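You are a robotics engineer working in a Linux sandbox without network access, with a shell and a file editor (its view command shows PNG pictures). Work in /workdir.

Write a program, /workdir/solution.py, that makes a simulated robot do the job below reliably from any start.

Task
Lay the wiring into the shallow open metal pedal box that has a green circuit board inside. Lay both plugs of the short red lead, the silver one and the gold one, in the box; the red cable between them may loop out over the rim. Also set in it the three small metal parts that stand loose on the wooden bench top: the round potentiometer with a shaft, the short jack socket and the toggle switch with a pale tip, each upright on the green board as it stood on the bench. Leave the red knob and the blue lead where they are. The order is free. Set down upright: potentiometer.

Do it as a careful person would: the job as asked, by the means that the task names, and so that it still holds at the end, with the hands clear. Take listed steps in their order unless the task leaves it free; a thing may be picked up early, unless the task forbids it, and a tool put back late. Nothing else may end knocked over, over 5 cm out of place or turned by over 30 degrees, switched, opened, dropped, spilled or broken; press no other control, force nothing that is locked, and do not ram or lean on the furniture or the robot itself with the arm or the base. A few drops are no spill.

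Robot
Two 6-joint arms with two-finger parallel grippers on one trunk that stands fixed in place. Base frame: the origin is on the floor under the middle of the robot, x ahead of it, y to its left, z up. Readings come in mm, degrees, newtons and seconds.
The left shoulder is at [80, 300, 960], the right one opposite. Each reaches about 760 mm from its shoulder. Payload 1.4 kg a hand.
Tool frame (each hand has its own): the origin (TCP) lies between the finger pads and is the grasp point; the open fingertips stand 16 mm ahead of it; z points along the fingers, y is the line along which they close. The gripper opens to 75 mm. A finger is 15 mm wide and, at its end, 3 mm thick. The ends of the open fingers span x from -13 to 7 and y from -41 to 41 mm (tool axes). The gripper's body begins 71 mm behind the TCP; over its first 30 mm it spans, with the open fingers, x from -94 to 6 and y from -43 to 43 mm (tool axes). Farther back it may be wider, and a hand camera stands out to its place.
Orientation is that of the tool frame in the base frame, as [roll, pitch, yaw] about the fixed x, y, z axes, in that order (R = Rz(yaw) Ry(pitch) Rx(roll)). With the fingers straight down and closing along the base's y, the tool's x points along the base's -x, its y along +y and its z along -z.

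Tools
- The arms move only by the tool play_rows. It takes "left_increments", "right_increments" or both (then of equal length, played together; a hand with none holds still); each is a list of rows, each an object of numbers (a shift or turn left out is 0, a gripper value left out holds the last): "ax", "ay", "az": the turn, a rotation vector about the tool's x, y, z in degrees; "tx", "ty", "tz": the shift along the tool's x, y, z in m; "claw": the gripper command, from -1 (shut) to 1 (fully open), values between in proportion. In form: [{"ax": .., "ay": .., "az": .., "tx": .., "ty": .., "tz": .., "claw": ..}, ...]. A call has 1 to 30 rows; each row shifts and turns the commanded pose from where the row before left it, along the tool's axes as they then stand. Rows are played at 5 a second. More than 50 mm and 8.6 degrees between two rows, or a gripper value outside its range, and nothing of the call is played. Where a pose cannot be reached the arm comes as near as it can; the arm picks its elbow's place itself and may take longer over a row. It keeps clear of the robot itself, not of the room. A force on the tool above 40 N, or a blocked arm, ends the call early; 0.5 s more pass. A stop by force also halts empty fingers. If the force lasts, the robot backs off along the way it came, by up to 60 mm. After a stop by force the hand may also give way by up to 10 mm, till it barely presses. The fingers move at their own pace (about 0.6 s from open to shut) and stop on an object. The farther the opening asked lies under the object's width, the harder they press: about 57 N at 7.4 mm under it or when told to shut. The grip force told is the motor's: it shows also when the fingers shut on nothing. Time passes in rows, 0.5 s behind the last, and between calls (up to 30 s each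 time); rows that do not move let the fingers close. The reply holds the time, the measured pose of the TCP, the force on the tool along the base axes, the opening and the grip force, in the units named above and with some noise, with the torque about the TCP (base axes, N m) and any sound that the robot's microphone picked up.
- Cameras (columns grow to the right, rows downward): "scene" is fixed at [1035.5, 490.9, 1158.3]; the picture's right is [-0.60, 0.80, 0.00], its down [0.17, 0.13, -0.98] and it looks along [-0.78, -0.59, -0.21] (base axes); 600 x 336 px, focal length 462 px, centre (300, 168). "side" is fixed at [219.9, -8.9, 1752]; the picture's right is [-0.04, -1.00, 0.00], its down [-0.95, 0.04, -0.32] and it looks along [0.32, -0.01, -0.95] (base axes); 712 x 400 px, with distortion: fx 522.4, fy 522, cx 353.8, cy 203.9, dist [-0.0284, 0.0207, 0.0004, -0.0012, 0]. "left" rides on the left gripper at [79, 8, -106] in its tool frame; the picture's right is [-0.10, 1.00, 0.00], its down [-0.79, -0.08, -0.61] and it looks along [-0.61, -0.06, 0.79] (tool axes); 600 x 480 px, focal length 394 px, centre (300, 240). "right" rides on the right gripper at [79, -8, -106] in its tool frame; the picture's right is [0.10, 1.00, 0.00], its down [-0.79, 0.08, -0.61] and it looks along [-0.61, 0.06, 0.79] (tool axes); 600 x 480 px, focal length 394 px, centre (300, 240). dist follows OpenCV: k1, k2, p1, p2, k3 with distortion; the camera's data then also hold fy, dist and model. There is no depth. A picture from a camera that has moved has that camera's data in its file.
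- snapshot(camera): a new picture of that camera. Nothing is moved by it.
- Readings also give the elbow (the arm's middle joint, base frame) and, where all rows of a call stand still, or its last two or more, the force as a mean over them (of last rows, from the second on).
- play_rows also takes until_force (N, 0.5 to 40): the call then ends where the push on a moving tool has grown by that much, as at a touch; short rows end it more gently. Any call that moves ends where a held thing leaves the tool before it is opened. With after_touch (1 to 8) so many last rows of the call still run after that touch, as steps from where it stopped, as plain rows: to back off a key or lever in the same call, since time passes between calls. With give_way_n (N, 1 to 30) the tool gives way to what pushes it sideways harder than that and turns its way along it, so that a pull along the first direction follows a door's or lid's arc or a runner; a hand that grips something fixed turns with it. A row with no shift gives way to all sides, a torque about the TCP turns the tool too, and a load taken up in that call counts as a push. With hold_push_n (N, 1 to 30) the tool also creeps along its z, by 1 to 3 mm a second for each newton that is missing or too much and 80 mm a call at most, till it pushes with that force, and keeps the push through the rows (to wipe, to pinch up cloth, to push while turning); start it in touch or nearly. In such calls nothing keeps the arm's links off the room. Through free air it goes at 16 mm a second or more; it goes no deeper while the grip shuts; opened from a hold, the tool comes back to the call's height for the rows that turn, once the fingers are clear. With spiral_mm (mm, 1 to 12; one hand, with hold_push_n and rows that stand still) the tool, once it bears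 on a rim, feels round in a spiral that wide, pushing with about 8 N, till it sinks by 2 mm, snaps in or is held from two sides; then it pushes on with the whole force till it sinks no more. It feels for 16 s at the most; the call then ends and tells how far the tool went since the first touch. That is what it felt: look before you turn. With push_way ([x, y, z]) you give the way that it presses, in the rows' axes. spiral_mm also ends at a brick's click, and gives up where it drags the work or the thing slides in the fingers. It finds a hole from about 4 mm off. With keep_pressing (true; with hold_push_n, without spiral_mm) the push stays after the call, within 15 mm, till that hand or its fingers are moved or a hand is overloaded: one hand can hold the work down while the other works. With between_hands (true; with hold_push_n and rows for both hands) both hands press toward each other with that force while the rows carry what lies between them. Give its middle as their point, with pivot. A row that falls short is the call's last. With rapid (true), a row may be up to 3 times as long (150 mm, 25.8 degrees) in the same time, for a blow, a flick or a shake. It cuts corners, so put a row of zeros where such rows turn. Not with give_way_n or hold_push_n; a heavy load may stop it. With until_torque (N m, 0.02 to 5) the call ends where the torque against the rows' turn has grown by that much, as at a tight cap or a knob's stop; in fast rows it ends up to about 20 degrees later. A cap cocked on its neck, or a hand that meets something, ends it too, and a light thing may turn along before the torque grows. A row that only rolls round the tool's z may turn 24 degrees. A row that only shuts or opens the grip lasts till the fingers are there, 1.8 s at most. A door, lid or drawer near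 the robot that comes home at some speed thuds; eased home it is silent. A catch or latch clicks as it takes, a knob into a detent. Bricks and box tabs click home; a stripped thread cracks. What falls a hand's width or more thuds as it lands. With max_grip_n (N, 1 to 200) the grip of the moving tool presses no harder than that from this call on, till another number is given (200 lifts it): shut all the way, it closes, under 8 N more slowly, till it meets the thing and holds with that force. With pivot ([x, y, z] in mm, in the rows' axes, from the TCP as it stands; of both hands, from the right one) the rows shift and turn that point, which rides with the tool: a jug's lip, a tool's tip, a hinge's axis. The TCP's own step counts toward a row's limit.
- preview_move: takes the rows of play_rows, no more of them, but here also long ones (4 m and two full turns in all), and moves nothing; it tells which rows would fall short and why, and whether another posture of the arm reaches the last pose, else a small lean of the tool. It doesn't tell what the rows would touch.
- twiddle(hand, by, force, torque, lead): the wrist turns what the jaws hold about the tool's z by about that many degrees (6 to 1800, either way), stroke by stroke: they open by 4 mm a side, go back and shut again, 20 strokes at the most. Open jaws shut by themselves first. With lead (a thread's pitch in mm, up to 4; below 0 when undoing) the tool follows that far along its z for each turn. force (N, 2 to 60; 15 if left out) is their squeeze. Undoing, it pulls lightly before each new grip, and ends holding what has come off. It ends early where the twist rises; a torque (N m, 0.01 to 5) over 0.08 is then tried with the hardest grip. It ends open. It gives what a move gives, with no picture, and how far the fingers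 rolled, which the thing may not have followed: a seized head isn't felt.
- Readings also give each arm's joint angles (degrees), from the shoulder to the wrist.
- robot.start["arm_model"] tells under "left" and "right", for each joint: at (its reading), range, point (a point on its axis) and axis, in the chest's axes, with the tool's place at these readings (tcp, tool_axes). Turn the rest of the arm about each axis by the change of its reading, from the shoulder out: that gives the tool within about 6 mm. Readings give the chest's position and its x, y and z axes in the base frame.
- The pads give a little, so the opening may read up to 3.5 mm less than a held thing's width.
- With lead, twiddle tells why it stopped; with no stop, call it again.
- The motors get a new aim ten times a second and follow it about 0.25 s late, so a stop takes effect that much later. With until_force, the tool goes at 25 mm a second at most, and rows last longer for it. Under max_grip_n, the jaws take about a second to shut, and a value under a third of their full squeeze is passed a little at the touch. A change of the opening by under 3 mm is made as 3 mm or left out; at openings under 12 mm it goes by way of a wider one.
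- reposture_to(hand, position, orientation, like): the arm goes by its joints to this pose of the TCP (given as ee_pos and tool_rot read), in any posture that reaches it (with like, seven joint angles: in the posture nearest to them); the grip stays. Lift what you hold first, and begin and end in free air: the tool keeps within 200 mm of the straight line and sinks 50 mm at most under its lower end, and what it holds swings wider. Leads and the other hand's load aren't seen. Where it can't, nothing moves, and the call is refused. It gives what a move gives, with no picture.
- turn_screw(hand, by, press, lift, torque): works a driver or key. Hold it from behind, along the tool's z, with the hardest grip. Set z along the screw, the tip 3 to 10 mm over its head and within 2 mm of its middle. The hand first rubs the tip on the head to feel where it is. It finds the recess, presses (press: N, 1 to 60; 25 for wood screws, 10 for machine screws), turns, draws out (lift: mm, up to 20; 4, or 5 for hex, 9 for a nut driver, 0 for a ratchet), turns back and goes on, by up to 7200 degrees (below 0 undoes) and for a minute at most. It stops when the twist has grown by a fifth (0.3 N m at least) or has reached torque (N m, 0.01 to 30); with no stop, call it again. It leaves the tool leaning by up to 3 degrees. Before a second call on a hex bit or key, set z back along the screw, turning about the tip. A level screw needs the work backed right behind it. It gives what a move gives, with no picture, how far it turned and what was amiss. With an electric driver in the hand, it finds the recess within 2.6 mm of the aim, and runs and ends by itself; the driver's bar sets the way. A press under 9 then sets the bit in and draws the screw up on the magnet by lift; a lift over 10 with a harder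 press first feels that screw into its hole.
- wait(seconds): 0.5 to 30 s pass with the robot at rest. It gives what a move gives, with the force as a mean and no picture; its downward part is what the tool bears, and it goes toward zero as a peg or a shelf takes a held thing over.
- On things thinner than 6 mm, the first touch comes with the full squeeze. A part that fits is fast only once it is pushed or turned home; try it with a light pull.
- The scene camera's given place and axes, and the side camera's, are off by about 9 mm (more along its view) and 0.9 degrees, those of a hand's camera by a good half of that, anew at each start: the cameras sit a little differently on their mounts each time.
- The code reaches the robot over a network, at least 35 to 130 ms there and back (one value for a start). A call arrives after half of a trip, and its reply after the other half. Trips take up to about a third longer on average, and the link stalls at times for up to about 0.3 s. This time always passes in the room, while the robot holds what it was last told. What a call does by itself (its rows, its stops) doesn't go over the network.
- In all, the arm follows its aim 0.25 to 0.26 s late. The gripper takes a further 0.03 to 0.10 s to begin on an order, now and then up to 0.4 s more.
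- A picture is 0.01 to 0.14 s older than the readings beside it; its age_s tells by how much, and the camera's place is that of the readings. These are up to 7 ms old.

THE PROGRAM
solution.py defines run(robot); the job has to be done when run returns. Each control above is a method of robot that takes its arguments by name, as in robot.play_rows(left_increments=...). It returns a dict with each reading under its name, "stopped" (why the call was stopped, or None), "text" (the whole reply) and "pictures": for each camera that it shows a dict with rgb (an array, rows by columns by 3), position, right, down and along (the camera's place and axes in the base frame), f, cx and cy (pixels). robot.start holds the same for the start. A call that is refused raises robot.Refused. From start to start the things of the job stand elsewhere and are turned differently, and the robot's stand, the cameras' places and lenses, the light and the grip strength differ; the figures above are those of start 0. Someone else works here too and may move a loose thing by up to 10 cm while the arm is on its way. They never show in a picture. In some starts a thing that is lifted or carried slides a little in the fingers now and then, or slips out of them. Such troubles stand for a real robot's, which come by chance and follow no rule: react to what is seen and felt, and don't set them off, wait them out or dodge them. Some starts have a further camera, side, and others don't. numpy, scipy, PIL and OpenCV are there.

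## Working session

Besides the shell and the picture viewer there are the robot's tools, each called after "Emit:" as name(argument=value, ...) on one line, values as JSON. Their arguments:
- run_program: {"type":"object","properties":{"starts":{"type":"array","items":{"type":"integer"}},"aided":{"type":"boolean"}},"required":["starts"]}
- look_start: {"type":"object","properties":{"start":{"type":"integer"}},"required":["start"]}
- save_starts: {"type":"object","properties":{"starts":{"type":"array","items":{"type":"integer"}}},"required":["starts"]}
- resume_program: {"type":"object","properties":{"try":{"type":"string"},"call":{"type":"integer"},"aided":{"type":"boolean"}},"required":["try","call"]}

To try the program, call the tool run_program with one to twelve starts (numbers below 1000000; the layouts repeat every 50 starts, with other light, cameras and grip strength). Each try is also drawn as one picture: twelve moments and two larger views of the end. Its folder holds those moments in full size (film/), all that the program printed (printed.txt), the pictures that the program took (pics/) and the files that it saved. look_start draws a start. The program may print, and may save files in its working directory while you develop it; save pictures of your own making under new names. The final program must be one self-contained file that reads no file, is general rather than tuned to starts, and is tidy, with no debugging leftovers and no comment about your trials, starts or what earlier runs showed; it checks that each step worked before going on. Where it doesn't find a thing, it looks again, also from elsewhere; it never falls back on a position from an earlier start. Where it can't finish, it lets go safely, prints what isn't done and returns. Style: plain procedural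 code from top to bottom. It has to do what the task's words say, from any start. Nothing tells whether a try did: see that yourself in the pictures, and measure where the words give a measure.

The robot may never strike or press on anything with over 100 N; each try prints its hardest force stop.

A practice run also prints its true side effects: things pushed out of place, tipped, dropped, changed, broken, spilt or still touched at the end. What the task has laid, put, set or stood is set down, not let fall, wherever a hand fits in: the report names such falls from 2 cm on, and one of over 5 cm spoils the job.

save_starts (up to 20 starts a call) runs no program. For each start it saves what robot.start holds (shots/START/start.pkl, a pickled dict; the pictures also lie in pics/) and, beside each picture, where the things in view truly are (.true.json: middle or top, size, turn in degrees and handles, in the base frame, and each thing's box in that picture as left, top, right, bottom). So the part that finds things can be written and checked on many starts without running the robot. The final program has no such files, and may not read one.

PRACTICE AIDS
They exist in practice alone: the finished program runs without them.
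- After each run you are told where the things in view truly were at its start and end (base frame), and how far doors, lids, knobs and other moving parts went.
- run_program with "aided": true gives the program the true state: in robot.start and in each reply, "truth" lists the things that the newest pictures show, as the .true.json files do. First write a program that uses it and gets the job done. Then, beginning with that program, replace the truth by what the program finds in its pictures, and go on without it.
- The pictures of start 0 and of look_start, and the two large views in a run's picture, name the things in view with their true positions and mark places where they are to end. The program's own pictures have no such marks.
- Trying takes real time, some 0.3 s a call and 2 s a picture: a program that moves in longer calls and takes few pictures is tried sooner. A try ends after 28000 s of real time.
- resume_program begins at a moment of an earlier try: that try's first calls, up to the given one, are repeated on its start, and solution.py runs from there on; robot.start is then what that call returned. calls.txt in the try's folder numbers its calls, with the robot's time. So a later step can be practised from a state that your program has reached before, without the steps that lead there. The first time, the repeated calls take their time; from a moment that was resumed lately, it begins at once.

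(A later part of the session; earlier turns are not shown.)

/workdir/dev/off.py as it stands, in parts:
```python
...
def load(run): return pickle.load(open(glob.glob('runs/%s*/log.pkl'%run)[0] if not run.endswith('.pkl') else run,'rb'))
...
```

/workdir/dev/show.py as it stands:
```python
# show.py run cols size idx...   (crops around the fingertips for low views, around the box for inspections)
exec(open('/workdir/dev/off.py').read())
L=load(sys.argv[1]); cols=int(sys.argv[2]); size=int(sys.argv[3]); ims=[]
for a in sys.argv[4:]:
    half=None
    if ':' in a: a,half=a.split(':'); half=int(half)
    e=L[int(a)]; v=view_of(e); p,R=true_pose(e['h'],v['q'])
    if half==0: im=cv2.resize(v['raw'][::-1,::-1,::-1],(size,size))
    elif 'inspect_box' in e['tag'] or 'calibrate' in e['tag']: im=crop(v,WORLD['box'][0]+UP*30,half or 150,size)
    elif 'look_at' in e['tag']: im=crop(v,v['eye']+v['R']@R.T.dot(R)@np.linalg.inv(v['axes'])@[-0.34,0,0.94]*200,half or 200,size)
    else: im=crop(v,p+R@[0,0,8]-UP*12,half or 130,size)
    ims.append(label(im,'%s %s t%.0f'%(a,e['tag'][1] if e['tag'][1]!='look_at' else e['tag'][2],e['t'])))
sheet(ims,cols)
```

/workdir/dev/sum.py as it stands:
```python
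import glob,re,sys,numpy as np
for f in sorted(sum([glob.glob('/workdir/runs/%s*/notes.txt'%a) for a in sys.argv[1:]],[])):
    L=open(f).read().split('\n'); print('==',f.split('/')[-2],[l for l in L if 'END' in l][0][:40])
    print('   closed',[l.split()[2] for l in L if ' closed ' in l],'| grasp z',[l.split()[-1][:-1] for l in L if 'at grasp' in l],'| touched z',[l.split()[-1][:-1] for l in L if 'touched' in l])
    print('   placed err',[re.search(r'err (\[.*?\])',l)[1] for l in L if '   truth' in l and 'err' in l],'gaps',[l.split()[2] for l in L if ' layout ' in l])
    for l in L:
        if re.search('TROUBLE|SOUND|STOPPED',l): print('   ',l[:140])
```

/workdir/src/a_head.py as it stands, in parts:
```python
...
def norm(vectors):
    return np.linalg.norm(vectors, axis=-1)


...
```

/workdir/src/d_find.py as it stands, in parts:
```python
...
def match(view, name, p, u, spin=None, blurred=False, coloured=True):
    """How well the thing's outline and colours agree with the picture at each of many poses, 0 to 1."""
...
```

```bash
cd /workdir && python dev/sum.py 036 | cut -c1-260; grep -v "survey" runs/036_start171/notes.txt | sed -n '1,150p' | cut -c1-150
```

```text
== 036_start155 [64] END 432.9 280 cpu 30.03 ['potentiom
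   closed ['0.6', '7.8', '4.8', '6.4', '7.8', '14.3', '5.0'] | grasp z ['-0.2', '-0.6', '0.9', '0.1', '1.1', '-0.1', '-0.9'] | touched z ['-0.1', '-0.6', '-0.7', '', '2.1', '-0.3']
   placed err ['[ 2.3 -0.4 -0.5]', '[ 0.5  0.2 -0.5]', '[ 4.  -1.5 -0.5]', '[-1.7  0.2 -1.5]', '[-1.1 -2.1 -1. ]', '[ 1.9 -0.2  0. ]'] gaps ['3.5', '3.8', '3.8', '3.5', '2.8', '2.6', '0.5']
    [16] TROUBLE the fingers got no proper hold of the jack
== 036_start171 [219] END 1268.6 797 cpu 80.87 ['jack', 
   closed ['8.0', '5.0', '6.5', '14.0', '14.0', '13.5', '6.5', '13.8', '13.5', '13.5', '5.0'] | grasp z ['0.1', '1.2', '-0.7', '-1.1', '-1.1', '6.2', '7.9', '7.5', '3.3', '0.3', '0.4', '0.3', '-1.2', ''] | touched z ['0.5', '', '0.8', '1.4', '', '1.4', '12.2',
   placed err ['[-0.7  1.2 -0.5]', '[ 0.9 -0.3 -0.5]', '[ 0.6 -1.2 -0.5]', '[ 2.8  4.7 -2.6]', '[ 1.6  4.4 -1.7]', '[ 5.2 -0.2  0. ]', '[-13.9   7.5 -17.5]', '[-11.8   4.1  -3.9]', '[ -3.1   2.7 -13. ]', '[ 7.3 -5.1 -1.8]', '[ -4.5  -1.7 -15. ]', '[ 2.3 -1.6 -
    [42] TROUBLE the box is no longer where it was
    [50] TROUBLE the box is no longer where it was
    [58] TROUBLE the fingers do not get down to the silver plug
    [92] TROUBLE the toggle is not to be found
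    [99] TROUBLE something is in the way of the toggle
    [130] TROUBLE the toggle is not to be found
    [155] TROUBLE the toggle is not to be found
    [161] TROUBLE something is in the way of the gold plug
    [169] TROUBLE something is in the way of the gold plug
    [202] TROUBLE the gold plug is not to be found
    [218] TROUBLE the gold plug is not to be found
== 036_start180 [45] END 310.1 196 cpu 22.52 ['jack', 'p
   closed ['7.8', '4.4', '6.5', '13.8', '13.8'] | grasp z ['', '0.5', '-0.3', '-0.6', '0.8'] | touched z ['1.4', '-0.1', '1.1', '1.3', '1.3']
   placed err ['[-0.4 -0.6 -0.5]', '[ 2.  -0.6 -0.5]', '[ 4.2 -1.4 -2.5]', '[ 0.  -1.7  0. ]', '[ 0.2 -0.5 -1. ]'] gaps ['6.4', '5.7', '5.3', '4.0', '3.8']
== 036_start205 [51] END 351.2 227 cpu 25.27 ['jack', 'p
   closed ['7.8', '4.7', '6.8', '13.6', '13.6'] | grasp z ['0.6', '-0.3', '-0.4', '-0.4', '1.1', '3.3'] | touched z ['-1.4', '-0.2', '0.5', '2.2', '1.4']
   placed err ['[ 4.  -0.2 -0.5]', '[ 4.4 -1.5 -1.5]', '[ 5.3 -0.9 -3.5]', '[-3.2 -0.2  0. ]', '[0.7 0.7 0. ]'] gaps ['2.1', '2.0', '2.1', '2.2', '0.9', '0.8']
    [16] TROUBLE the jack is not between the fingers
[4] calibrated right 4 5 [-3.3 -2.8 10. ] [ 0.  -0.1 -0.4 -1.8 -1.7 -2.3 -0.1  0.1  0.5  1.3 -0.   0.   0. ] 1.43
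[9] calibrated left 4 5 [3.9 0.4 2.5] [-0.1 -0.4 -0.5 -0.8  1.5 -1.3  0.1  0.3  0.2  3.2 -0.3  0.3  0.1] 1.51
[9] ===== jack 62.9 35
[11] locate jack 0 [627.5 194.8 859.8] [0. 0. 1.] 0.73 | err [-4.2  3.6 -0.2] tilt 0 yaw -60.0
[13] locate potentiometer 0 [441.6 -12.9 859.5] [0. 0. 1.] 0.55 | err [-2.3 -0.9 -0.5] tilt 0 yaw -173.0
[16] locate toggle 0 [474.4 179.4 859.4] [0. 0. 1.] 0.62 | err [-4.3  1.5 -0.6] tilt 0 yaw 117.0
[16] layout 3.9 [583.3  14.6 887.5] 0
[16] grasp jack tilt 40 40 az -11 w 31.5 lean 0 cost 0.0
[17] track jack [ 2.4 -0.  -0.4] 0.72 | err [-1.9  3.6 -0.7] tilt 0 yaw -60.0
[17] at grasp [1.3 0.3 0.1]
[18] track jack [ 1.1 -1.  -0.2] 0.62 | err [-0.8  2.6 -0.9] tilt 0 yaw -60.0
[18] closed 8.0 [12.4 -0.  24.5]
[19] load jack 1 [1.2 0.5 0.2] [-0. -0.  1.] 2 0.64 8.0 | err [ 0.6 -2.4 -0.6] tilt 2 yaw -76.0
[19] box 57 True [-0.2 -1.2  0.6] [ 0.2 -0.3  0. ]
[19] release jack tilt 42 az -29 miss 2
[19] touched [ 1.7 -1.4  0.5]
[20] load jack 1 [-0.2 -0.  -0.1] [-0. -0.  1.] 1 0.55 8.0 | err [ 1.4 -0.5 -0.5] tilt 2 yaw -75.0
[20]    truth | err [-0.7  1.2 -0.5] tilt 2 yaw -75.0
[20] opened 0.0
[21] box 55 True [-0.3 -0.1  0. ] [ 0.  -0.1 -0.1]
[21] inspect jack 0 [ 0.6 -1.   0.2] 0.75 | err [-0.1  0.2 -0.3] tilt 0 yaw -75.0
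[21] ===== potentiometer 133.3 80
[22] locate potentiometer 0 [441.5 -13.3 859.8] [0. 0. 1.] 0.57 | err [-1.9 -0.2 -0.2] tilt 0 yaw -173.0
[22] layout 3.8 [569.2 -18.  887.5] 0
[22] grasp potentiometer tilt 42 42 az -39 w 28 lean 0 cost 0.0
[23] track potentiometer [ 3.  -2.1  1.1] 0.61 | err [ 1.1 -2.3  0.9] tilt 0 yaw -173.0
[23] at grasp [ 0.2 -1.4  1.2]
[24] track potentiometer [-0.2  0.9 -0.6] 0.63 | err [ 1.  -1.4  0.3] tilt 0 yaw -173.0
[24] closed 5.0 [16.2  0.  30.8]
[25] load potentiometer 1 [ 1.2  0.  -0.2] [-0.  0.  1.] 1 0.53 5.0 | err [ 2.9  1.3 -0.5] tilt 2 yaw -165.0
[25] box 60 True [2.7 1.7 0.4] [0.1 0.  0.4]
[25] release potentiometer tilt 42 az -32 miss 1
[25] touched [-0.4  0.5  0. ]
[26] load potentiometer 1 [-0.1 -0.1 -0. ] [ 0. -0.  1.] 1 0.54 5.0 | err [ 1.  -0.2 -0.5] tilt 0 yaw -165.0
[26]    truth | err [ 0.9 -0.3 -0.5] tilt 0 yaw -165.0
[26] opened 0.0
[27] box 54 True [-0.8  1.3 -0.5] [-0.3 -0.5  0. ]
[27] inspect jack 0 [-0.2  0.1 -0.1] 0.74 | err [-0.3  0.3 -0.4] tilt 0 yaw -75.0
[27] inspect potentiometer 0 [ 0.1  0.2 -0.5] 0.58 | err [-0.  -0.1 -1. ] tilt 0 yaw -165.0
[27] ===== toggle 172.1 106
[28] locate toggle 0 [474.4 179.4 859.1] [0. 0. 1.] 0.61 | err [-4.4  0.6 -0.9] tilt 0 yaw 117.0
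[28] layout 3.9 [560.9 -51.2 887.5] 0
[28] grasp toggle tilt 44 44 az -16 w 29.5 lean 0 cost 0.0
[29] track toggle [ 6.4 -3.5  0. ] 0.6 | err [ 2.  -2.9 -0.9] tilt 0 yaw 117.0
[29] grasp toggle tilt 44 44 az -16 w 29.5 lean 0 cost 0.0
[30] track toggle [-0.1  0.  -0.5] 0.59 | err [ 1.9 -2.9 -1.4] tilt 0 yaw 117.0
[30] at grasp [ 1.1 -0.7 -0.7]
[31] track toggle [ 1.4 -0.4 -0.4] 0.56 | err [ 3.3 -3.3 -1.8] tilt 0 yaw 117.0
[31] closed 6.5 [20.9  0.  33.9]
[32] load toggle 1 [-1.   1.5  1.2] [-0.  0.  1.] 0 0.4 6.5 | err [ 1.2 -3.8  0.3] tilt 1 yaw 98.0
[32] box 41 True [ 0.1 -3.7  0.6] [-0.2 -0.2 -0.4]
[32] release toggle tilt 44 az -35 miss 0
[32] touched [ 0.5 -0.2  0.8]
[33] load toggle 1 [-1.2  0.9 -0.1] [ 0. -0.  1.] 3 0.37 6.5 | err [ 0.9 -0.8 -0.1] tilt 1 yaw 94.0
[33]    truth | err [ 0.6 -1.2 -0.5] tilt 1 yaw 94.0
[33] opened 0.0
[34] box 42 True [-0.2  3.3 -0. ] [-0.6 -0.5  0.3]
[34] inspect jack 0 [ 0.8 -0.5 -0. ] 0.74 | err [ 0.5 -0.2 -0.4] tilt 0 yaw -75.0
[34] inspect potentiometer 0 [ 0.7 -0.6 -0.1] 0.61 | err [ 0.7 -0.7 -1.1] tilt 0 yaw -165.0
[34] inspect toggle 0 [ 0.9 -0.6 -0.6] 0.57 | err [ 1.5 -1.8 -1.1] tilt 0 yaw 94.0
[34] ===== silver plug 223.9 136
[37] locate gold plug 0 [ 487.5 -244.5  864.6] [ 1.  0. -0.] 0.69 | err [ 0.4 -4.3 -2.3] tilt 90 yaw 90.0
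[38] locate silver plug 0 [ 486.8 -181.8  863.9] [1. 0. 0.] 0.62 | err [-0.2 -1.7 -3.1] tilt 90 yaw -90.0
[38] grip silver plug {2: 0.8, -7: 3.4, -14: 5.5, 11: 3.5, -36: 12.1}
[38] layout 3.9 [607.4  -1.2 896. ] 56
[38] grasp silver plug tilt 45 44 az -1 w 37 lean 0 cost 0.8
[39] track silver plug [ 0.3 -0.4  2.7] 0.42 | err [ 0.  -1.9 -0.3] tilt 90 yaw -90.0
[39] at grasp [ 0.1 -0.4 -1.1]
[40] track silver plug [-0.9 -0.1 -0.1] 0.43 | err [-0.9 -2.1 -0.6] tilt 90 yaw -90.0
[40] closed 14.0 [3.9 0.  9.4]
[41] load silver plug 1 [ 0.2  0.9 -0.5] [0.5 0.8 0.1] 0 0.43 14.0 | err [-5.  15.2  1.1] tilt 87 yaw 164.0
[41] box 12 False [-10.1 -26.4   5.1] [ 3.1 15.4 -0.2]
[42] box 8 False [-11.6 -30.4   9.9] [-0.7 18.6 -1. ]
[42] TROUBLE the box is no longer where it was
[43] load silver plug 1 [-3.6  0.3 -0.5] [ 1.  0. -0.] 3 0.56 14.0 | err [ 0.   4.6 -0.2] tilt 88 yaw -120.0
[43] release silver plug tilt 46 az -1 miss 1
[43] touched [-1.5 -0.2  1.4]
[44] load silver plug 1 [ 0.8 -0.5  0.8] [ 1. -0.  0.] 1 0.49 14.0 | err [ 1.8  4.4 -0.6] tilt 89 yaw -119.0
[44]    truth | err [ 2.8  4.7 -2.6] tilt 89 yaw -119.0
[44] opened 0.0
[45] box 23 False [ 16.3  18.5 -15.3] [2.2 1.  4.6]
[45] inspect jack 0 [ 0.7  0.1 -0.2] 0.62 | err [ 0.8  0.6 -0.6] tilt 0 yaw -73.0
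[45] inspect potentiometer 0 [0.  0.8 0.4] 0.56 | err [ 1.3  1.3 -0.7] tilt 0 yaw -163.0
[45] inspect toggle 0 [ 0.2  1.8 -0.2] 0.65 | err [ 1.7  1.9 -1.3] tilt 0 yaw 97.0
[45] ===== silver plug 290.3 174
[46] locate silver plug 0 [ 489.3 -182.2  863.9] [ 1.   0.1 -0. ] 0.64 | err [ 1.4 -1.3 -3. ] tilt 90 yaw -86.0
[46] grip silver plug {2: 10.9, -7: 7.6, -14: 9.7, 11: 7.6, -36: 16.3}
[46] layout 4.1 [599.8  10.3 896. ] 58
[46] grasp silver plug tilt 47 44 az 7 w 37 lean 0 cost 5.09
[47] track silver plug [-0.8  1.6  2.9] 0.41 | err [ 0.6  0.3 -0.1] tilt 90 yaw -86.0
[47] at grasp [-0.7  0.7 -1.1]
[48] track silver plug [-0.   0.1 -0.6] 0.38 | err [ 0.6  0.4 -0.7] tilt 90 yaw -86.0
[48] closed 14.0 [9.6 0.  4.7]
[49] load silver plug 1 [-0.5  0.8  0.3] [0.5 0.9 0.1] 1 0.38 14.0 | err [-5.5 14.   1.3] tilt 86 yaw 172.0
[49] box 11 False [ -3.7 -12.8   1.5] [-1.4 12.7 -5.6]
[50] box 0 False [-3.1 -5.8  0.5] [-3.4  9.2 -4.9]
[50] TROUBLE the box is no longer where it was
[51] load silver plug 1 [-0.3 -0.3 -0.4] [1.  0.1 0. ] 2 0.35 14.0 | err [ 3.   4.  -1.1] tilt 88 yaw 169.0
[51] release silver plug tilt 44 az 4 miss 1
[51] touched [1.1 1.2 0. ]
[52] load silver plug 1 [-0.6 -0.2  0.1] [ 1.   0.1 -0. ] 0 0.39 14.0 | err [ 2.   5.7 -1.4] tilt 90 yaw 101.0
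[52]    truth | err [ 1.6  4.4 -1.7] tilt 90 yaw 101.0
[52] opened 0.0
[53] box 23 False [ 14.2  16.9 -13. ] [1.9 1.5 2.9]
[53] inspect jack 0 [-0.3 -0.3 -0.1] 0.61 | err [ 0.1 -0.1 -0.7] tilt 0 yaw -71.0
[53] inspect potentiometer 0 [-0.5 -0.3 -0.2] 0.57 | err [ 0.5  0.2 -0.9] tilt 0 yaw -162.0
[53] inspect toggle 0 [-0.7 -0.3  0.2] 0.6 | err [ 0.9  0.5 -1. ] tilt 0 yaw 98.0
[53] ===== silver plug 346.0 204
[54] locate silver plug 0 [ 490.9 -180.6  864.7] [ 1.   0.1 -0. ] 0.64 | err [ 2.4 -4.  -2.2] tilt 90 yaw -84.0
[54] grip silver plug {2: 12.6, -7: 9.3, -14: 11.4, 11: 15.3, -36: 18.1}
[54] layout 3.4 [594.2  10.2 896. ] 63
[54] grasp silver plug tilt 48 49 az -15 w 37 lean -24 cost 7.09
[55] track silver plug [-0.8  1.7  2.3] 0.37 | err [ 1.5 -2.3  0.1] tilt 90 yaw -84.0
[55] at grasp [ 0.5 -1.4  6.2]
[56] track silver plug [ 0.1 -1.  -1.7] 0.43 | err [ 1.6 -3.2 -1.6] tilt 90 yaw -84.0
[56] at grasp [ 0.9 -0.2  7.9]
[57] track silver plug [-0.1 -0.4  0.4] 0.43 | err [ 1.5 -3.7 -1.2] tilt 90 yaw -84.0
[57] at grasp [2.3 1.4 7.5]
[58] track silver plug [-0.7 -0.3  0.3] 0.43 | err [ 0.8 -3.9 -0.9] tilt 90 yaw -84.0
[58] TROUBLE the fingers do not get down to the silver plug
[59] box 33 True [0.1 0.2 0.2] [0.3 0.1 0.1]
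[59] inspect jack 0 [-0.   0.1  0.2] 0.63 | err [ 0.1  0.  -0.5] tilt 0 yaw -71.0
[59] inspect potentiometer 0 [-0.   0.1  0.3] 0.6 | err [ 0.5  0.4 -0.7] tilt 0 yaw -162.0
[59] inspect toggle 0 [-0.   0.2 -0.1] 0.57 | err [ 0.9  0.7 -1.2] tilt 0 yaw 98.0
[59] ===== silver plug 386.1 230
[60] locate silver plug 0 [ 491.4 -180.   863.8] [ 1.   0.1 -0. ] 0.65 | err [ 2.3 -3.4 -3.1] tilt 90 yaw -84.0
[60] grip silver plug {2: 13.1, -7: 15.5, -14: 11.6, 11: 16.6, -36: 18.1}
[60] layout 2.5 [597.6  16.8 896. ] 60
[60] grasp silver plug tilt 50 47 az 25 w 37 lean 17 cost 9.11
[61] track silver plug [-1.4 -0.4  2.8] 0.41 | err [ 0.9 -3.8 -0.1] tilt 90 yaw -84.0
[61] at grasp [0.3 0.6 3.3]
[62] track silver plug [-0.6  1.8 -1. ] 0.43 | err [ 0.3 -2.1 -1.3] tilt 90 yaw -84.0
[62] closed 13.5 [-1.2  0.  24.1]
[63] load silver plug 1 [-0.2  2.3  0.9] [0.5 0.9 0. ] 3 0.44 13.5 | err [-2.   1.2  1.2] tilt 86 yaw 168.0
[63] box 14 False [ 2.7 13.1 -2.1] [-0.8 -3.5  0.5]
[63] release silver plug tilt 51 az 63 miss 5
[63] touched [-2.8 -1.6  1.4]
[64] load silver plug 1 [ 1.9 -2.8  8.5] [ 0.6  0.8 -0. ] 3 0.38 13.5 | err [ 3.1 -4.   9.8] tilt 87 yaw 165.0
[64]    truth | err [ 5.2 -0.2  0. ] tilt 87 yaw 165.0
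[64] opened 0.0
[65] box 33 True [ 2.3 -2.4  1. ] [ 0.1  0.1 -0.4]
[65] inspect jack 0 [0.6 0.3 0.2] 0.62 | err [ 0.7  0.4 -0.3] tilt 0 yaw -71.0
[65] inspect potentiometer 0 [0.7 0.2 0.3] 0.62 | err [ 1.1  0.6 -0.4] tilt 0 yaw -162.0
[65] inspect toggle 0 [-2.1 -4.1  0.8] 0.21 | err [20.8  1.6  0.6] tilt 23 yaw 74.0
[65] inspect silver plug 0 [ 2.8 -5.5 -1.8] 0.31 | err [26.2 27.7  0.6] tilt 89 yaw -50.0
[66] box 35 True [ 0.7 -0.8  0.5] [ 0.   0.1 -0.3]
[66] inspect toggle 25 [  4.7 -13.    0.6] 0.23 | err [27.6 -7.4  0.5] tilt 23 yaw 74.0
[66] inspect silver plug 25 [ 3.  -3.4 -2.4] 0.33 | err [27.7 28.7 -0.2] tilt 89 yaw -50.0
[67] box 29 True [ 0.2 -0.2  1. ] [-0.4  0.2  0.1]
[67] inspect toggle -25 None 0 
```

```bash
cd /workdir && python dev/show.py 036_start171 4 480 34:0 41:0 42:0 45:0 49:0 63:0 64:0 65:0; python - <<'P'
exec(open('/workdir/dev/off.py').read())
L=load('036_start171')
for i in list(range(32,70)):
    e=L[i]; T={t['name']:t for t in e['truth'] or []}; b=T.get('open pedal chassis')
    print(i,e['tag'][1:3],b and (b['centre'],b['yaw'],b.get('tilt')),[(n[-12:],T[n]['centre']) for n in ('spare toggle','red lead silver plug','red lead gold plug') if n in T])
P
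```

```text
32 ['set_down', 'put_in'] ([583.0, -31.0, 880.0], 70.0, 0) [('spare toggle', [549.0, -51.0, 928.0]), (' silver plug', [463.0, -185.0, 867.0]), ('ad gold plug', [463.0, -245.0, 867.0])]
33 ['set_down', 'put_in'] ([583.0, -31.0, 880.0], 70.0, 0) [('spare toggle', [548.0, -55.0, 908.0]), (' silver plug', [463.0, -185.0, 867.0]), ('ad gold plug', [463.0, -245.0, 867.0])]
34 ['look_at', 'inspect_box'] ([583.0, -31.0, 880.0], 70.0, 0) [('spare toggle', [548.0, -55.0, 908.0]), (' silver plug', [463.0, -185.0, 867.0]), ('ad gold plug', [463.0, -245.0, 867.0])]
35 ['look_at', 'find'] ([583.0, -31.0, 880.0], 70.0, 0) [('spare toggle', [548.0, -55.0, 908.0]), (' silver plug', [463.0, -185.0, 867.0]), ('ad gold plug', [463.0, -245.0, 867.0])]
36 ['look_at', 'find'] ([583.0, -31.0, 880.0], 70.0, 0) [('spare toggle', [548.0, -55.0, 908.0]), (' silver plug', [463.0, -185.0, 867.0]), ('ad gold plug', [463.0, -245.0, 867.0])]
37 ['look_at', 'locate'] ([583.0, -31.0, 880.0], 70.0, 0) [('spare toggle', [548.0, -55.0, 908.0]), (' silver plug', [463.0, -185.0, 867.0]), ('ad gold plug', [463.0, -245.0, 867.0])]
38 ['look_at', 'locate'] ([583.0, -31.0, 880.0], 70.0, 0) [('spare toggle', [548.0, -55.0, 908.0]), (' silver plug', [463.0, -185.0, 867.0]), ('ad gold plug', [463.0, -245.0, 867.0])]
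39 ['track', 'approach'] ([583.0, -31.0, 880.0], 70.0, 0) [('spare toggle', [548.0, -55.0, 908.0]), (' silver plug', [463.0, -185.0, 867.0]), ('ad gold plug', [463.0, -245.0, 867.0])]
40 ['track', 'pick_up'] ([583.0, -31.0, 880.0], 70.0, 0) [('spare toggle', [548.0, -55.0, 908.0]), (' silver plug', [463.0, -185.0, 867.0]), ('ad gold plug', [463.0, -245.0, 867.0])]
41 ['set_down', 'put_in'] ([581.0, -18.0, 880.0], 72.0, 0) [('spare toggle', [547.0, -45.0, 908.0]), (' silver plug', [592.0, -19.0, 913.0]), ('ad gold plug', [630.0, -66.0, 874.0])]
42 ['set_down', 'put_in'] ([581.0, -18.0, 880.0], 72.0, 0) [('spare toggle', [547.0, -45.0, 908.0]), (' silver plug', [593.0, -19.0, 925.0]), ('ad gold plug', [630.0, -65.0, 875.0])]
43 ['set_down', 'tried'] ([581.0, -18.0, 880.0], 72.0, 0) [('spare toggle', [547.0, -45.0, 908.0]), (' silver plug', [466.0, -179.0, 883.0]), ('ad gold plug', [492.0, -247.0, 868.0])]
44 ['set_down', 'tried'] ([581.0, -18.0, 880.0], 72.0, 0) [('spare toggle', [547.0, -45.0, 908.0]), (' silver plug', [463.0, -183.0, 869.0]), ('ad gold plug', [486.0, -250.0, 868.0])]
45 ['look_at', 'inspect_box'] ([581.0, -18.0, 880.0], 72.0, 0) [('spare toggle', [547.0, -45.0, 908.0]), (' silver plug', [465.0, -185.0, 867.0]), ('ad gold plug', [486.0, -250.0, 868.0])]
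46 ['look_at', 'locate'] ([581.0, -18.0, 880.0], 72.0, 0) [('spare toggle', [547.0, -45.0, 908.0]), (' silver plug', [465.0, -185.0, 867.0]), ('ad gold plug', [486.0, -250.0, 868.0])]
47 ['track', 'approach'] ([581.0, -18.0, 880.0], 72.0, 0) [('spare toggle', [547.0, -45.0, 908.0]), (' silver plug', [465.0, -185.0, 867.0]), ('ad gold plug', [486.0, -250.0, 868.0])]
48 ['track', 'pick_up'] ([581.0, -18.0, 880.0], 72.0, 0) [('spare toggle', [547.0, -45.0, 908.0]), (' silver plug', [465.0, -185.0, 867.0]), ('ad gold plug', [486.0, -250.0, 868.0])]
49 ['set_down', 'put_in'] ([577.0, -7.0, 880.0], 74.0, 0) [('spare toggle', [544.0, -34.0, 908.0]), (' silver plug', [586.0, -6.0, 910.0]), ('ad gold plug', [625.0, -50.0, 874.0])]
50 ['set_down', 'put_in'] ([577.0, -7.0, 880.0], 74.0, 0) [('spare toggle', [544.0, -34.0, 908.0]), (' silver plug', [587.0, -5.0, 924.0]), ('ad gold plug', [626.0, -46.0, 875.0])]
51 ['set_down', 'tried'] ([577.0, -7.0, 880.0], 74.0, 0) [('spare toggle', [544.0, -34.0, 908.0]), (' silver plug', [466.0, -181.0, 881.0]), ('ad gold plug', [487.0, -236.0, 868.0])]
52 ['set_down', 'tried'] ([577.0, -7.0, 880.0], 74.0, 0) [('spare toggle', [544.0, -34.0, 908.0]), (' silver plug', [466.0, -182.0, 868.0]), ('ad gold plug', [486.0, -237.0, 868.0])]
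53 ['look_at', 'inspect_box'] ([577.0, -7.0, 880.0], 74.0, 0) [('spare toggle', [544.0, -34.0, 908.0]), (' silver plug', [467.0, -183.0, 867.0]), ('ad gold plug', [486.0, -237.0, 868.0])]
54 ['look_at', 'locate'] ([577.0, -7.0, 880.0], 74.0, 0) [('spare toggle', [544.0, -34.0, 908.0]), (' silver plug', [467.0, -183.0, 867.0]), ('ad gold plug', [486.0, -237.0, 868.0])]
55 ['track', 'approach'] ([577.0, -7.0, 880.0], 74.0, 0) [('spare toggle', [544.0, -34.0, 908.0]), (' silver plug', [467.0, -183.0, 867.0]), ('ad gold plug', [486.0, -237.0, 868.0])]
56 ['track', 'pick_up'] ([577.0, -7.0, 880.0], 74.0, 0) [('spare toggle', [544.0, -34.0, 908.0]), (' silver plug', [467.0, -183.0, 867.0]), ('ad gold plug', [486.0, -237.0, 868.0])]
57 ['track', 'pick_up'] ([577.0, -7.0, 880.0], 74.0, 0) [('spare toggle', [544.0, -34.0, 908.0]), (' silver plug', [467.0, -183.0, 867.0]), ('ad gold plug', [486.0, -237.0, 868.0])]
58 ['track', 'pick_up'] ([577.0, -7.0, 880.0], 74.0, 0) [('spare toggle', [544.0, -34.0, 908.0]), (' silver plug', [467.0, -183.0, 867.0]), ('ad gold plug', [486.0, -237.0, 868.0])]
59 ['look_at', 'inspect_box'] ([577.0, -7.0, 880.0], 74.0, 0) [('spare toggle', [544.0, -34.0, 908.0]), (' silver plug', [467.0, -183.0, 867.0]), ('ad gold plug', [486.0, -237.0, 868.0])]
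60 ['look_at', 'locate'] ([577.0, -7.0, 880.0], 74.0, 0) [('spare toggle', [544.0, -34.0, 908.0]), (' silver plug', [467.0, -183.0, 867.0]), ('ad gold plug', [486.0, -237.0, 868.0])]
61 ['track', 'approach'] ([577.0, -7.0, 880.0], 74.0, 0) [('spare toggle', [544.0, -34.0, 908.0]), (' silver plug', [467.0, -183.0, 867.0]), ('ad gold plug', [486.0, -237.0, 868.0])]
62 ['track', 'pick_up'] ([577.0, -7.0, 880.0], 74.0, 0) [('spare toggle', [544.0, -34.0, 908.0]), (' silver plug', [467.0, -183.0, 867.0]), ('ad gold plug', [486.0, -237.0, 868.0])]
63 ['set_down', 'put_in'] ([577.0, -7.0, 880.0], 74.0, 0) [('spare toggle', [544.0, -34.0, 908.0]), (' silver plug', [580.0, -6.0, 907.0]), ('ad gold plug', [514.0, -106.0, 869.0])]
64 ['set_down', 'put_in'] ([577.0, -7.0, 880.0], 74.0, 0) [('spare toggle', [544.0, -34.0, 908.0]), (' silver plug', [577.0, 1.0, 896.0]), ('ad gold plug', [514.0, -106.0, 869.0])]
65 ['look_at', 'inspect_box'] ([577.0, -7.0, 880.0], 74.0, 0) [('spare toggle', [522.0, -39.0, 907.0]), (' silver plug', [557.0, -31.0, 895.0]), ('ad gold plug', [516.0, -102.0, 868.0])]
66 ['look_at', 'inspect_box'] ([577.0, -7.0, 880.0], 74.0, 0) [('spare toggle', [522.0, -39.0, 907.0]), (' silver plug', [557.0, -31.0, 895.0]), ('ad gold plug', [516.0, -102.0, 868.0])]
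67 ['look_at', 'inspect_box'] ([577.0, -7.0, 880.0], 74.0, 0) [('spare toggle', [522.0, -39.0, 907.0]), (' silver plug', [557.0, -31.0, 895.0]), ('ad gold plug', [516.0, -102.0, 868.0])]
68 ['look_at', 'inspect_box'] ([577.0, -7.0, 880.0], 74.0, 0) [('spare toggle', [522.0, -39.0, 907.0]), (' silver plug', [557.0, -31.0, 895.0]), ('ad gold plug', [516.0, -102.0, 868.0])]
69 ['look_at', 'locate'] ([577.0, -7.0, 880.0], 74.0, 0) [('spare toggle', [522.0, -39.0, 907.0]), (' silver plug', [557.0, -31.0, 895.0]), ('ad gold plug', [516.0, -102.0, 868.0])]
```

View /workdir/m.png

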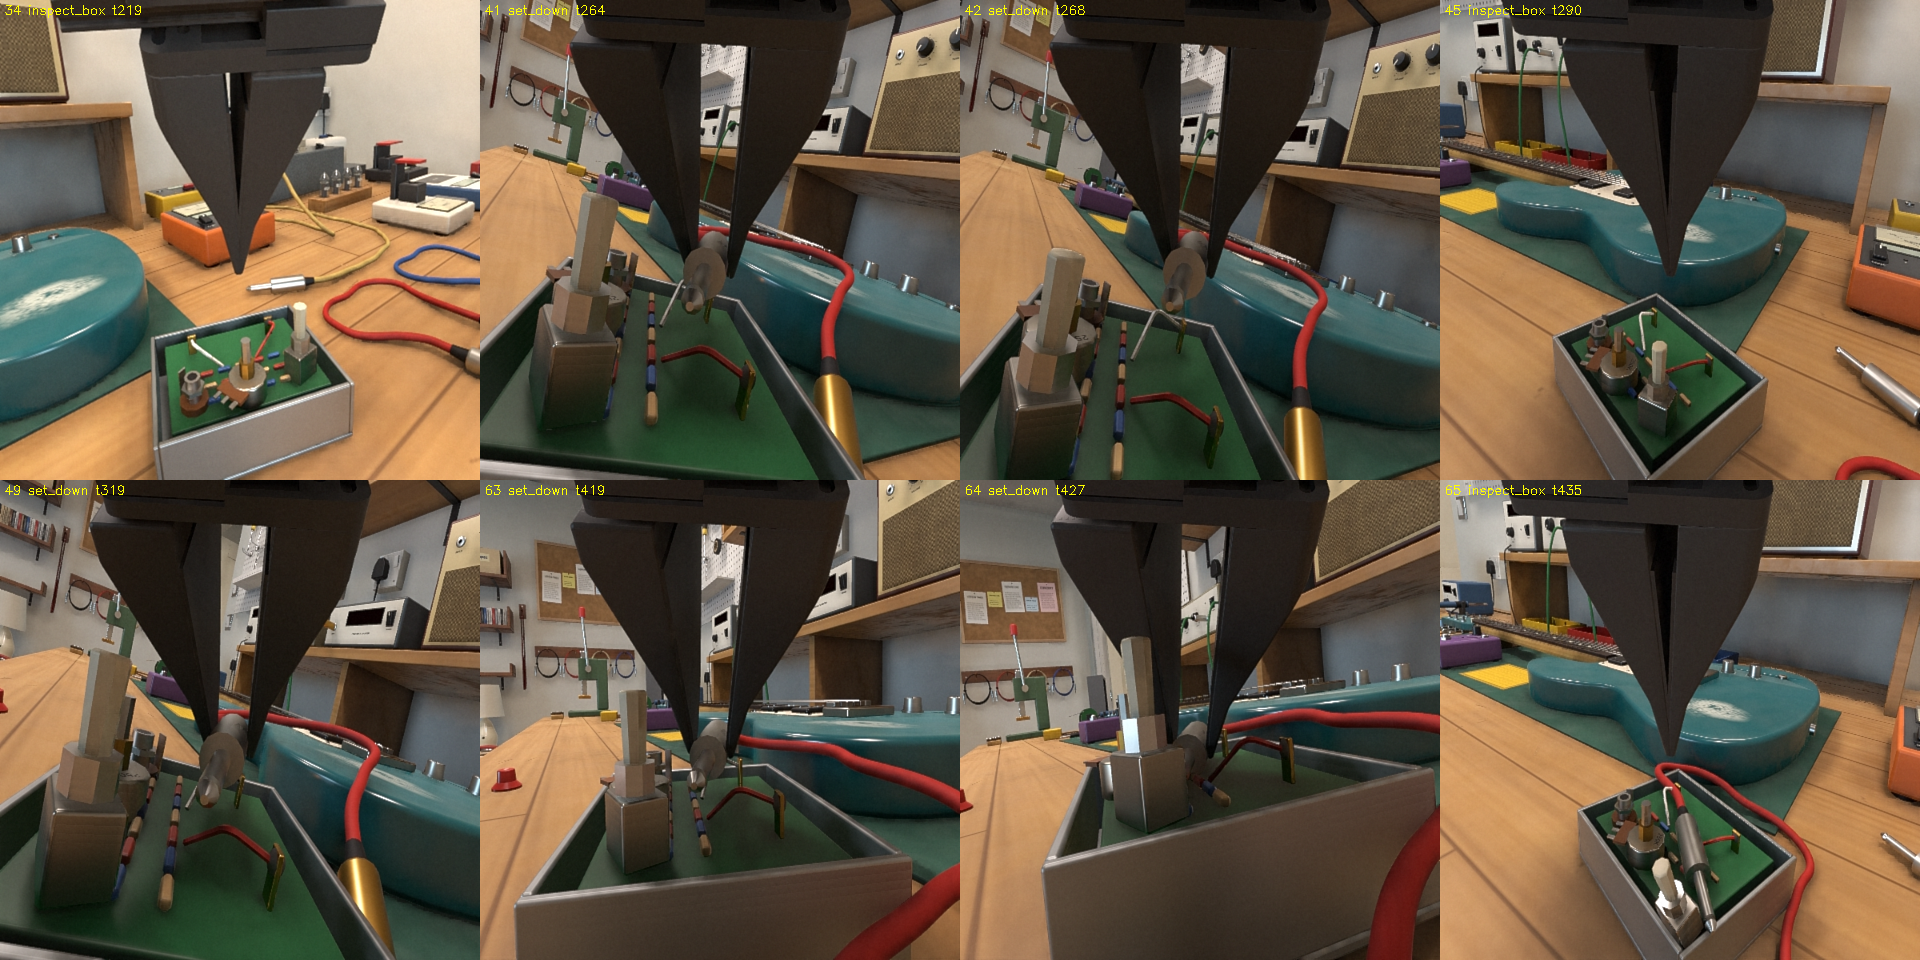

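```bash
cd /workdir && cat > dev/t50.py <<'P'
# silver plug: planned heading against box shift in the carry and slide after release
import pickle,glob,re,numpy as np,os
np.set_printoptions(precision=0,suppress=True,linewidth=200)
rows=[]
for f in sorted(glob.glob('/workdir/runs/0[23]*/log.pkl')):
    L=pickle.load(open(f,'rb')); N=open(f.replace('log.pkl','notes.txt')).read().split('\n')
    k=[i for i,l in enumerate(N) if '===== silver' in l]
    if not k or not L[0]['truth']: continue
    rest=N[k[0]:]
    lay=[l for l in rest if ' layout ' in l][:1]; cl=[l for l in rest if ' closed ' in l][:1]
    if not lay or not cl: continue
    h=float(lay[0].split()[-1]); gap=float(lay[0].split()[2]); i0=int(re.match(r'\[(\d+)',cl[0]).group(1))
    def T(i,n):
        for t in L[i]['truth']:
            if t['name']==n: return np.array(t['centre']+[t['yaw']])
        return np.full(4,np.nan)
    js=[i for i in range(i0+1,len(L)) if 'inspect_box' in L[i]['tag']]
    if not js: continue
    j=js[0]; B='open pedal chassis'; S='red lead silver plug'; G='red lead gold plug'
    b0=[T(i,B) for i in range(i0,-1,-1) if not np.isnan(T(i,B)[0])][0]
    s0=T(i0,S)
    rows.append((h,f.split('/')[-2],gap,b0[3]%180,(b0-s0)[:2],(T(j-1,S)-s0)[:2],np.linalg.norm((T(j,B)-b0)[:2]),(T(j,S)-T(j-1,S))[:2],(T(j,G)-T(j,S))[:2]))
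for r in sorted(rows,key=lambda r:r[0]): print('%4.0f %-14s gap %4.1f yaw %3.0f box-s0 %-12s carry %-12s boxmoved %4.1f slide %-10s gold-silver %s'%r)
P
python dev/t50.py
```

```text
 -25 033_start74    gap  4.0 yaw  34 box-s0 [ 33. 118.]  carry [ 37. 114.]  boxmoved  0.0 slide [-2. -4.]  gold-silver [  -7. -136.]
 -22 033_start72    gap  3.3 yaw  94 box-s0 [ 10. 102.]  carry [  1. 103.]  boxmoved  0.0 slide [-1. -2.]  gold-silver [   4. -149.]
 -20 033_start77    gap  4.0 yaw  48 box-s0 [ 59. 132.]  carry [ 58. 127.]  boxmoved  0.0 slide [ 0. -1.]  gold-silver [ -13. -135.]
  -8 028_start70    gap  1.4 yaw  55 box-s0 [ 64. 131.]  carry [ 35. 110.]  boxmoved  0.0 slide [-1.  2.]  gold-silver [   2. -123.]
  -7 028_start71    gap  3.9 yaw  70 box-s0 [120. 154.]  carry [114. 140.]  boxmoved  0.0 slide [ 1. -1.]  gold-silver [  7. -99.]
  -4 035_start170   gap  0.6 yaw  55 box-s0 [ 64. 131.]  carry [ 29. 110.]  boxmoved  0.0 slide [-1. -1.]  gold-silver [ 25. -99.]
  -3 027_start115   gap  1.2 yaw 149 box-s0 [ 80. 137.]  carry [106. 145.]  boxmoved  0.0 slide [ 0. -1.]  gold-silver [  3. -96.]
   1 022_start56    gap  3.9 yaw  76 box-s0 [-11. 171.]  carry [-14. 158.]  boxmoved  0.0 slide [ 0. -1.]  gold-silver [  45. -131.]
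   3 028_start129   gap  3.4 yaw 154 box-s0 [ 75. 125.]  carry [100. 137.]  boxmoved  0.0 slide [ 0. -1.]  gold-silver [  9. -87.]
   3 034_start81    gap  2.3 yaw 178 box-s0 [ 12. 219.]  carry [ 24. 218.]  boxmoved  0.0 slide [ 0. -6.]  gold-silver [  49. -120.]
   3 036_start205   gap  0.9 yaw  88 box-s0 [115. 132.]  carry [114. 122.]  boxmoved  0.0 slide [-1.  2.]  gold-silver [  2. -88.]
   4 033_start55    gap  1.8 yaw  88 box-s0 [115. 132.]  carry [114. 121.]  boxmoved  0.0 slide [-1.  1.]  gold-silver [  3. -80.]
   4 034_start105   gap  2.1 yaw  88 box-s0 [115. 132.]  carry [112. 122.]  boxmoved  0.0 slide [0. 2.]    gold-silver [  2. -84.]
   6 024_start62    gap  5.2 yaw   7 box-s0 [ 46. 128.]  carry [ 38. 117.]  boxmoved  0.0 slide [ 0. -2.]  gold-silver [  29. -101.]
   6 028_start67    gap  4.6 yaw 100 box-s0 [ 65. 153.]  carry [ 61. 143.]  boxmoved  0.0 slide [ 0. -1.]  gold-silver [  20. -112.]
   7 026_start66    gap  2.7 yaw 171 box-s0 [115. 112.]  carry [130. 105.]  boxmoved  0.0 slide [-3. 10.]  gold-silver [-28. -93.]
   9 024_start61    gap  5.1 yaw  94 box-s0 [140. 155.]  carry [145. 141.]  boxmoved  0.0 slide [-2. -2.]  gold-silver [  1. -78.]
   9 032_start71    gap  0.8 yaw  70 box-s0 [120. 154.]  carry [107. 154.]  boxmoved  0.0 slide [-2.  7.]  gold-silver [-13. -91.]
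  10 026_start111   gap  6.7 yaw  94 box-s0 [140. 155.]  carry [143. 141.]  boxmoved  0.0 slide [-2.  0.]  gold-silver [  3. -74.]
  11 022_start51    gap  5.4 yaw 171 box-s0 [ 27. 170.]  carry [ 41. 164.]  boxmoved  0.0 slide [ 0. -1.]  gold-silver [  39. -105.]
  11 023_start54    gap  1.0 yaw 176 box-s0 [ 62. 114.]  carry [ 78. 110.]  boxmoved  0.0 slide [ 0. -1.]  gold-silver [ 13. -77.]
  11 035_start121   gap  1.5 yaw  70 box-s0 [120. 154.]  carry [115. 156.]  boxmoved  0.0 slide [-6.  1.]  gold-silver [ -1. -87.]
  12 024_start125   gap  3.4 yaw   0 box-s0 [ 87. 115.]  carry [102. 108.]  boxmoved  0.0 slide [0. 1.]    gold-silver [  3. -69.]
  12 027_start109   gap  2.1 yaw   0 box-s0 [ 87. 115.]  carry [102. 111.]  boxmoved  0.0 slide [0. 0.]    gold-silver [  8. -72.]
  12 027_start116   gap  3.8 yaw 171 box-s0 [115. 112.]  carry [131. 107.]  boxmoved  4.5 slide [-1.  4.]  gold-silver [ -2. -63.]
  12 028_start166   gap  5.5 yaw 171 box-s0 [115. 112.]  carry [131. 103.]  boxmoved  1.0 slide [-3. 16.]  gold-silver [-38. -81.]
  13 022_start54    gap  3.1 yaw 176 box-s0 [ 62. 114.]  carry [ 78. 110.]  boxmoved  0.0 slide [ 0. -1.]  gold-silver [ 11. -73.]
  14 026_start175   gap  3.3 yaw   0 box-s0 [ 87. 115.]  carry [101. 109.]  boxmoved  0.0 slide [0. 1.]    gold-silver [  7. -69.]
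  14 027_start225   gap  4.6 yaw   0 box-s0 [ 87. 115.]  carry [107. 114.]  boxmoved  0.0 slide [-1.  1.]  gold-silver [ 13. -70.]
  14 034_start82    gap  1.8 yaw  65 box-s0 [-14. 181.]  carry [-21. 179.]  boxmoved  0.0 slide [ 0. -2.]  gold-silver [  62. -111.]
  15 022_start75    gap  4.6 yaw   0 box-s0 [ 87. 115.]  carry [101. 110.]  boxmoved  0.0 slide [0. 0.]    gold-silver [ 19. -78.]
  15 024_start104   gap  4.6 yaw 177 box-s0 [ 62. 114.]  carry [ 75. 110.]  boxmoved  0.0 slide [1. 0.]    gold-silver [ 18. -76.]
  15 027_start110   gap  3.1 yaw  57 box-s0 [ 93. 179.]  carry [108. 176.]  boxmoved  0.0 slide [-5.  1.]  gold-silver [ 19. -89.]
  15 028_start68    gap  3.7 yaw 108 box-s0 [ 83. 162.]  carry [ 87. 148.]  boxmoved  0.0 slide [-2. -4.]  gold-silver [ 30. -85.]
  16 022_start30    gap  4.7 yaw   2 box-s0 [ 35. 134.]  carry [ 51. 130.]  boxmoved  0.0 slide [ 0. -1.]  gold-silver [ 35. -93.]
  16 023_start30    gap  3.7 yaw   2 box-s0 [ 35. 134.]  carry [ 51. 133.]  boxmoved  0.0 slide [ 0. -1.]  gold-silver [ 37. -96.]
  16 036_start180   gap  4.0 yaw   2 box-s0 [ 35. 134.]  carry [ 50. 132.]  boxmoved  0.0 slide [0. 0.]    gold-silver [ 31. -95.]
  17 021_start80    gap  5.8 yaw   2 box-s0 [ 35. 134.]  carry [ 51. 130.]  boxmoved  0.0 slide [ 1. -2.]  gold-silver [ 34. -90.]
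  17 023_start59    gap  4.9 yaw   0 box-s0 [ 87. 115.]  carry [103. 108.]  boxmoved  0.0 slide [ 0. -1.]  gold-silver [ 11. -63.]
  17 023_start60    gap  4.2 yaw  57 box-s0 [ 93. 179.]  carry [103. 175.]  boxmoved  0.0 slide [-3. -2.]  gold-silver [ 16. -75.]
  17 033_start76    gap  2.0 yaw 178 box-s0 [-10. 181.]  carry [  4. 176.]  boxmoved  0.0 slide [ 1. -3.]  gold-silver [ 54. -95.]
  19 022_start53    gap  5.8 yaw  23 box-s0 [ 39. 155.]  carry [ 34. 148.]  boxmoved  0.0 slide [ 0. -1.]  gold-silver [ 44. -87.]
  19 035_start130   gap  5.0 yaw   2 box-s0 [ 35. 134.]  carry [ 47. 130.]  boxmoved  0.0 slide [ 0. -1.]  gold-silver [ 37. -90.]
  20 024_start63    gap  3.6 yaw  11 box-s0 [ 33. 134.]  carry [ 48. 131.]  boxmoved  0.0 slide [0. 1.]    gold-silver [ 39. -87.]
  24 023_start75    gap  4.1 yaw   0 box-s0 [ 87. 115.]  carry [105. 107.]  boxmoved  0.0 slide [-1.  0.]  gold-silver [ 16. -63.]
  24 027_start79    gap -0.0 yaw 154 box-s0 [ 75. 125.]  carry [ 83. 129.]  boxmoved  0.0 slide [-5.  2.]  gold-silver [ 31. -84.]
  25 026_start65    gap  3.4 yaw 149 box-s0 [ 80. 137.]  carry [ 84. 139.]  boxmoved  0.0 slide [-9. -1.]  gold-silver [ 26. -85.]
  26 036_start155   gap  2.6 yaw  88 box-s0 [115. 132.]  carry [108. 135.]  boxmoved  1.4 slide [-5.  0.]  gold-silver [ 22. -85.]
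  27 021_start30    gap  4.2 yaw   2 box-s0 [ 35. 134.]  carry [ 54. 126.]  boxmoved  0.0 slide [-1.  0.]  gold-silver [ 41. -78.]
  28 026_start64    gap  4.3 yaw 149 box-s0 [ -6. 188.]  carry [ -1. 186.]  boxmoved  0.0 slide [ 0. -1.]  gold-silver [ 67. -82.]
  28 032_start129   gap  0.9 yaw 154 box-s0 [ 75. 125.]  carry [ 80. 133.]  boxmoved  0.0 slide [-3. -1.]  gold-silver [ 37. -81.]
  29 024_start58    gap  4.8 yaw 129 box-s0 [ 71. 156.]  carry [ 76. 144.]  boxmoved  0.0 slide [-3. -5.]  gold-silver [ 44. -68.]
  29 026_start108   gap  4.9 yaw 129 box-s0 [ 71. 156.]  carry [ 76. 142.]  boxmoved  0.0 slide [-2. -1.]  gold-silver [ 40. -74.]
  29 034_start165   gap  3.2 yaw 149 box-s0 [ 80. 137.]  carry [ 77. 136.]  boxmoved  0.0 slide [-3.  2.]  gold-silver [ 33. -82.]
  29 034_start179   gap  2.4 yaw 154 box-s0 [ 75. 125.]  carry [ 82. 131.]  boxmoved  0.0 slide [-4. -1.]  gold-silver [ 36. -79.]
  29 035_start155   gap  3.6 yaw  88 box-s0 [115. 132.]  carry [100. 128.]  boxmoved  0.0 slide [-17.  -6.] gold-silver [ 24. -79.]
  31 033_start73    gap  4.1 yaw   6 box-s0 [ 16. 175.]  carry [ 31. 194.]  boxmoved  0.0 slide [-1.  0.]  gold-silver [ 58. -86.]
  32 023_start58    gap  6.2 yaw 129 box-s0 [ 71. 156.]  carry [ 79. 141.]  boxmoved  0.0 slide [-4. -5.]  gold-silver [ 39. -73.]
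  35 034_start120   gap  0.7 yaw  55 box-s0 [ 64. 131.]  carry [ 55. 126.]  boxmoved  0.0 slide [-3.  3.]  gold-silver [ 42. -76.]
  42 032_start70    gap  0.8 yaw  55 box-s0 [ 64. 131.]  carry [ 70. 143.]  boxmoved  0.0 slide [-1.  0.]  gold-silver [ 47. -66.]
  56 036_start171   gap  3.9 yaw  70 box-s0 [120. 154.]  carry [0. 2.]      boxmoved 13.2 slide [ 2. -2.]  gold-silver [ 21. -65.]
```

```bash
cd /workdir && sed -n 150,160p runs/036_start171/calls.txt | cut -c1-260; ls runs/036_start171; cat dev/t26.py
```

```text
150 247.1 s wait
151 247.2 s snapshot
152 249.8 s play_rows
153 251.4 s wait
154 251.5 s snapshot
155 253.8 s play_rows
156 255.4 s play_rows
157 262.0 s play_rows
158 263.6 s wait
159 263.6 s snapshot
160 266.3 s play_rows
calls.txt
film
film.png
log.pkl
notes.txt
pics
plays.pkl
printed.txt
solution.py
exec(open('/workdir/dev/off.py').read())
run=sys.argv[1]; P=pickle.load(open('runs/%s/plays.pkl'%run,'rb')); L=load(run); a,b=int(sys.argv[2]),int(sys.argv[3]); h=L[a]['h']; ARM[h]=L[a]['arm']
f=lambda q: forward(h,q)[0]; r=lambda v:np.round(np.degrees(v[:4]),2).tolist()
for x in P:
    if L[a]['n']<=x['n']<=L[b]['n']+2:
        print(x['n'],x['who'][1 if x['who'][0]=='run_through' else 0],len(x['cmd']),'cmd-read0',f(x['cmd'][-1])-f(x['q0']),'moved',f(x['q1'])-f(x['q0']),'dq',r(x['q1']-x['q0']),'lead',r(x['cmd'][-1]-x['q1']))
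```

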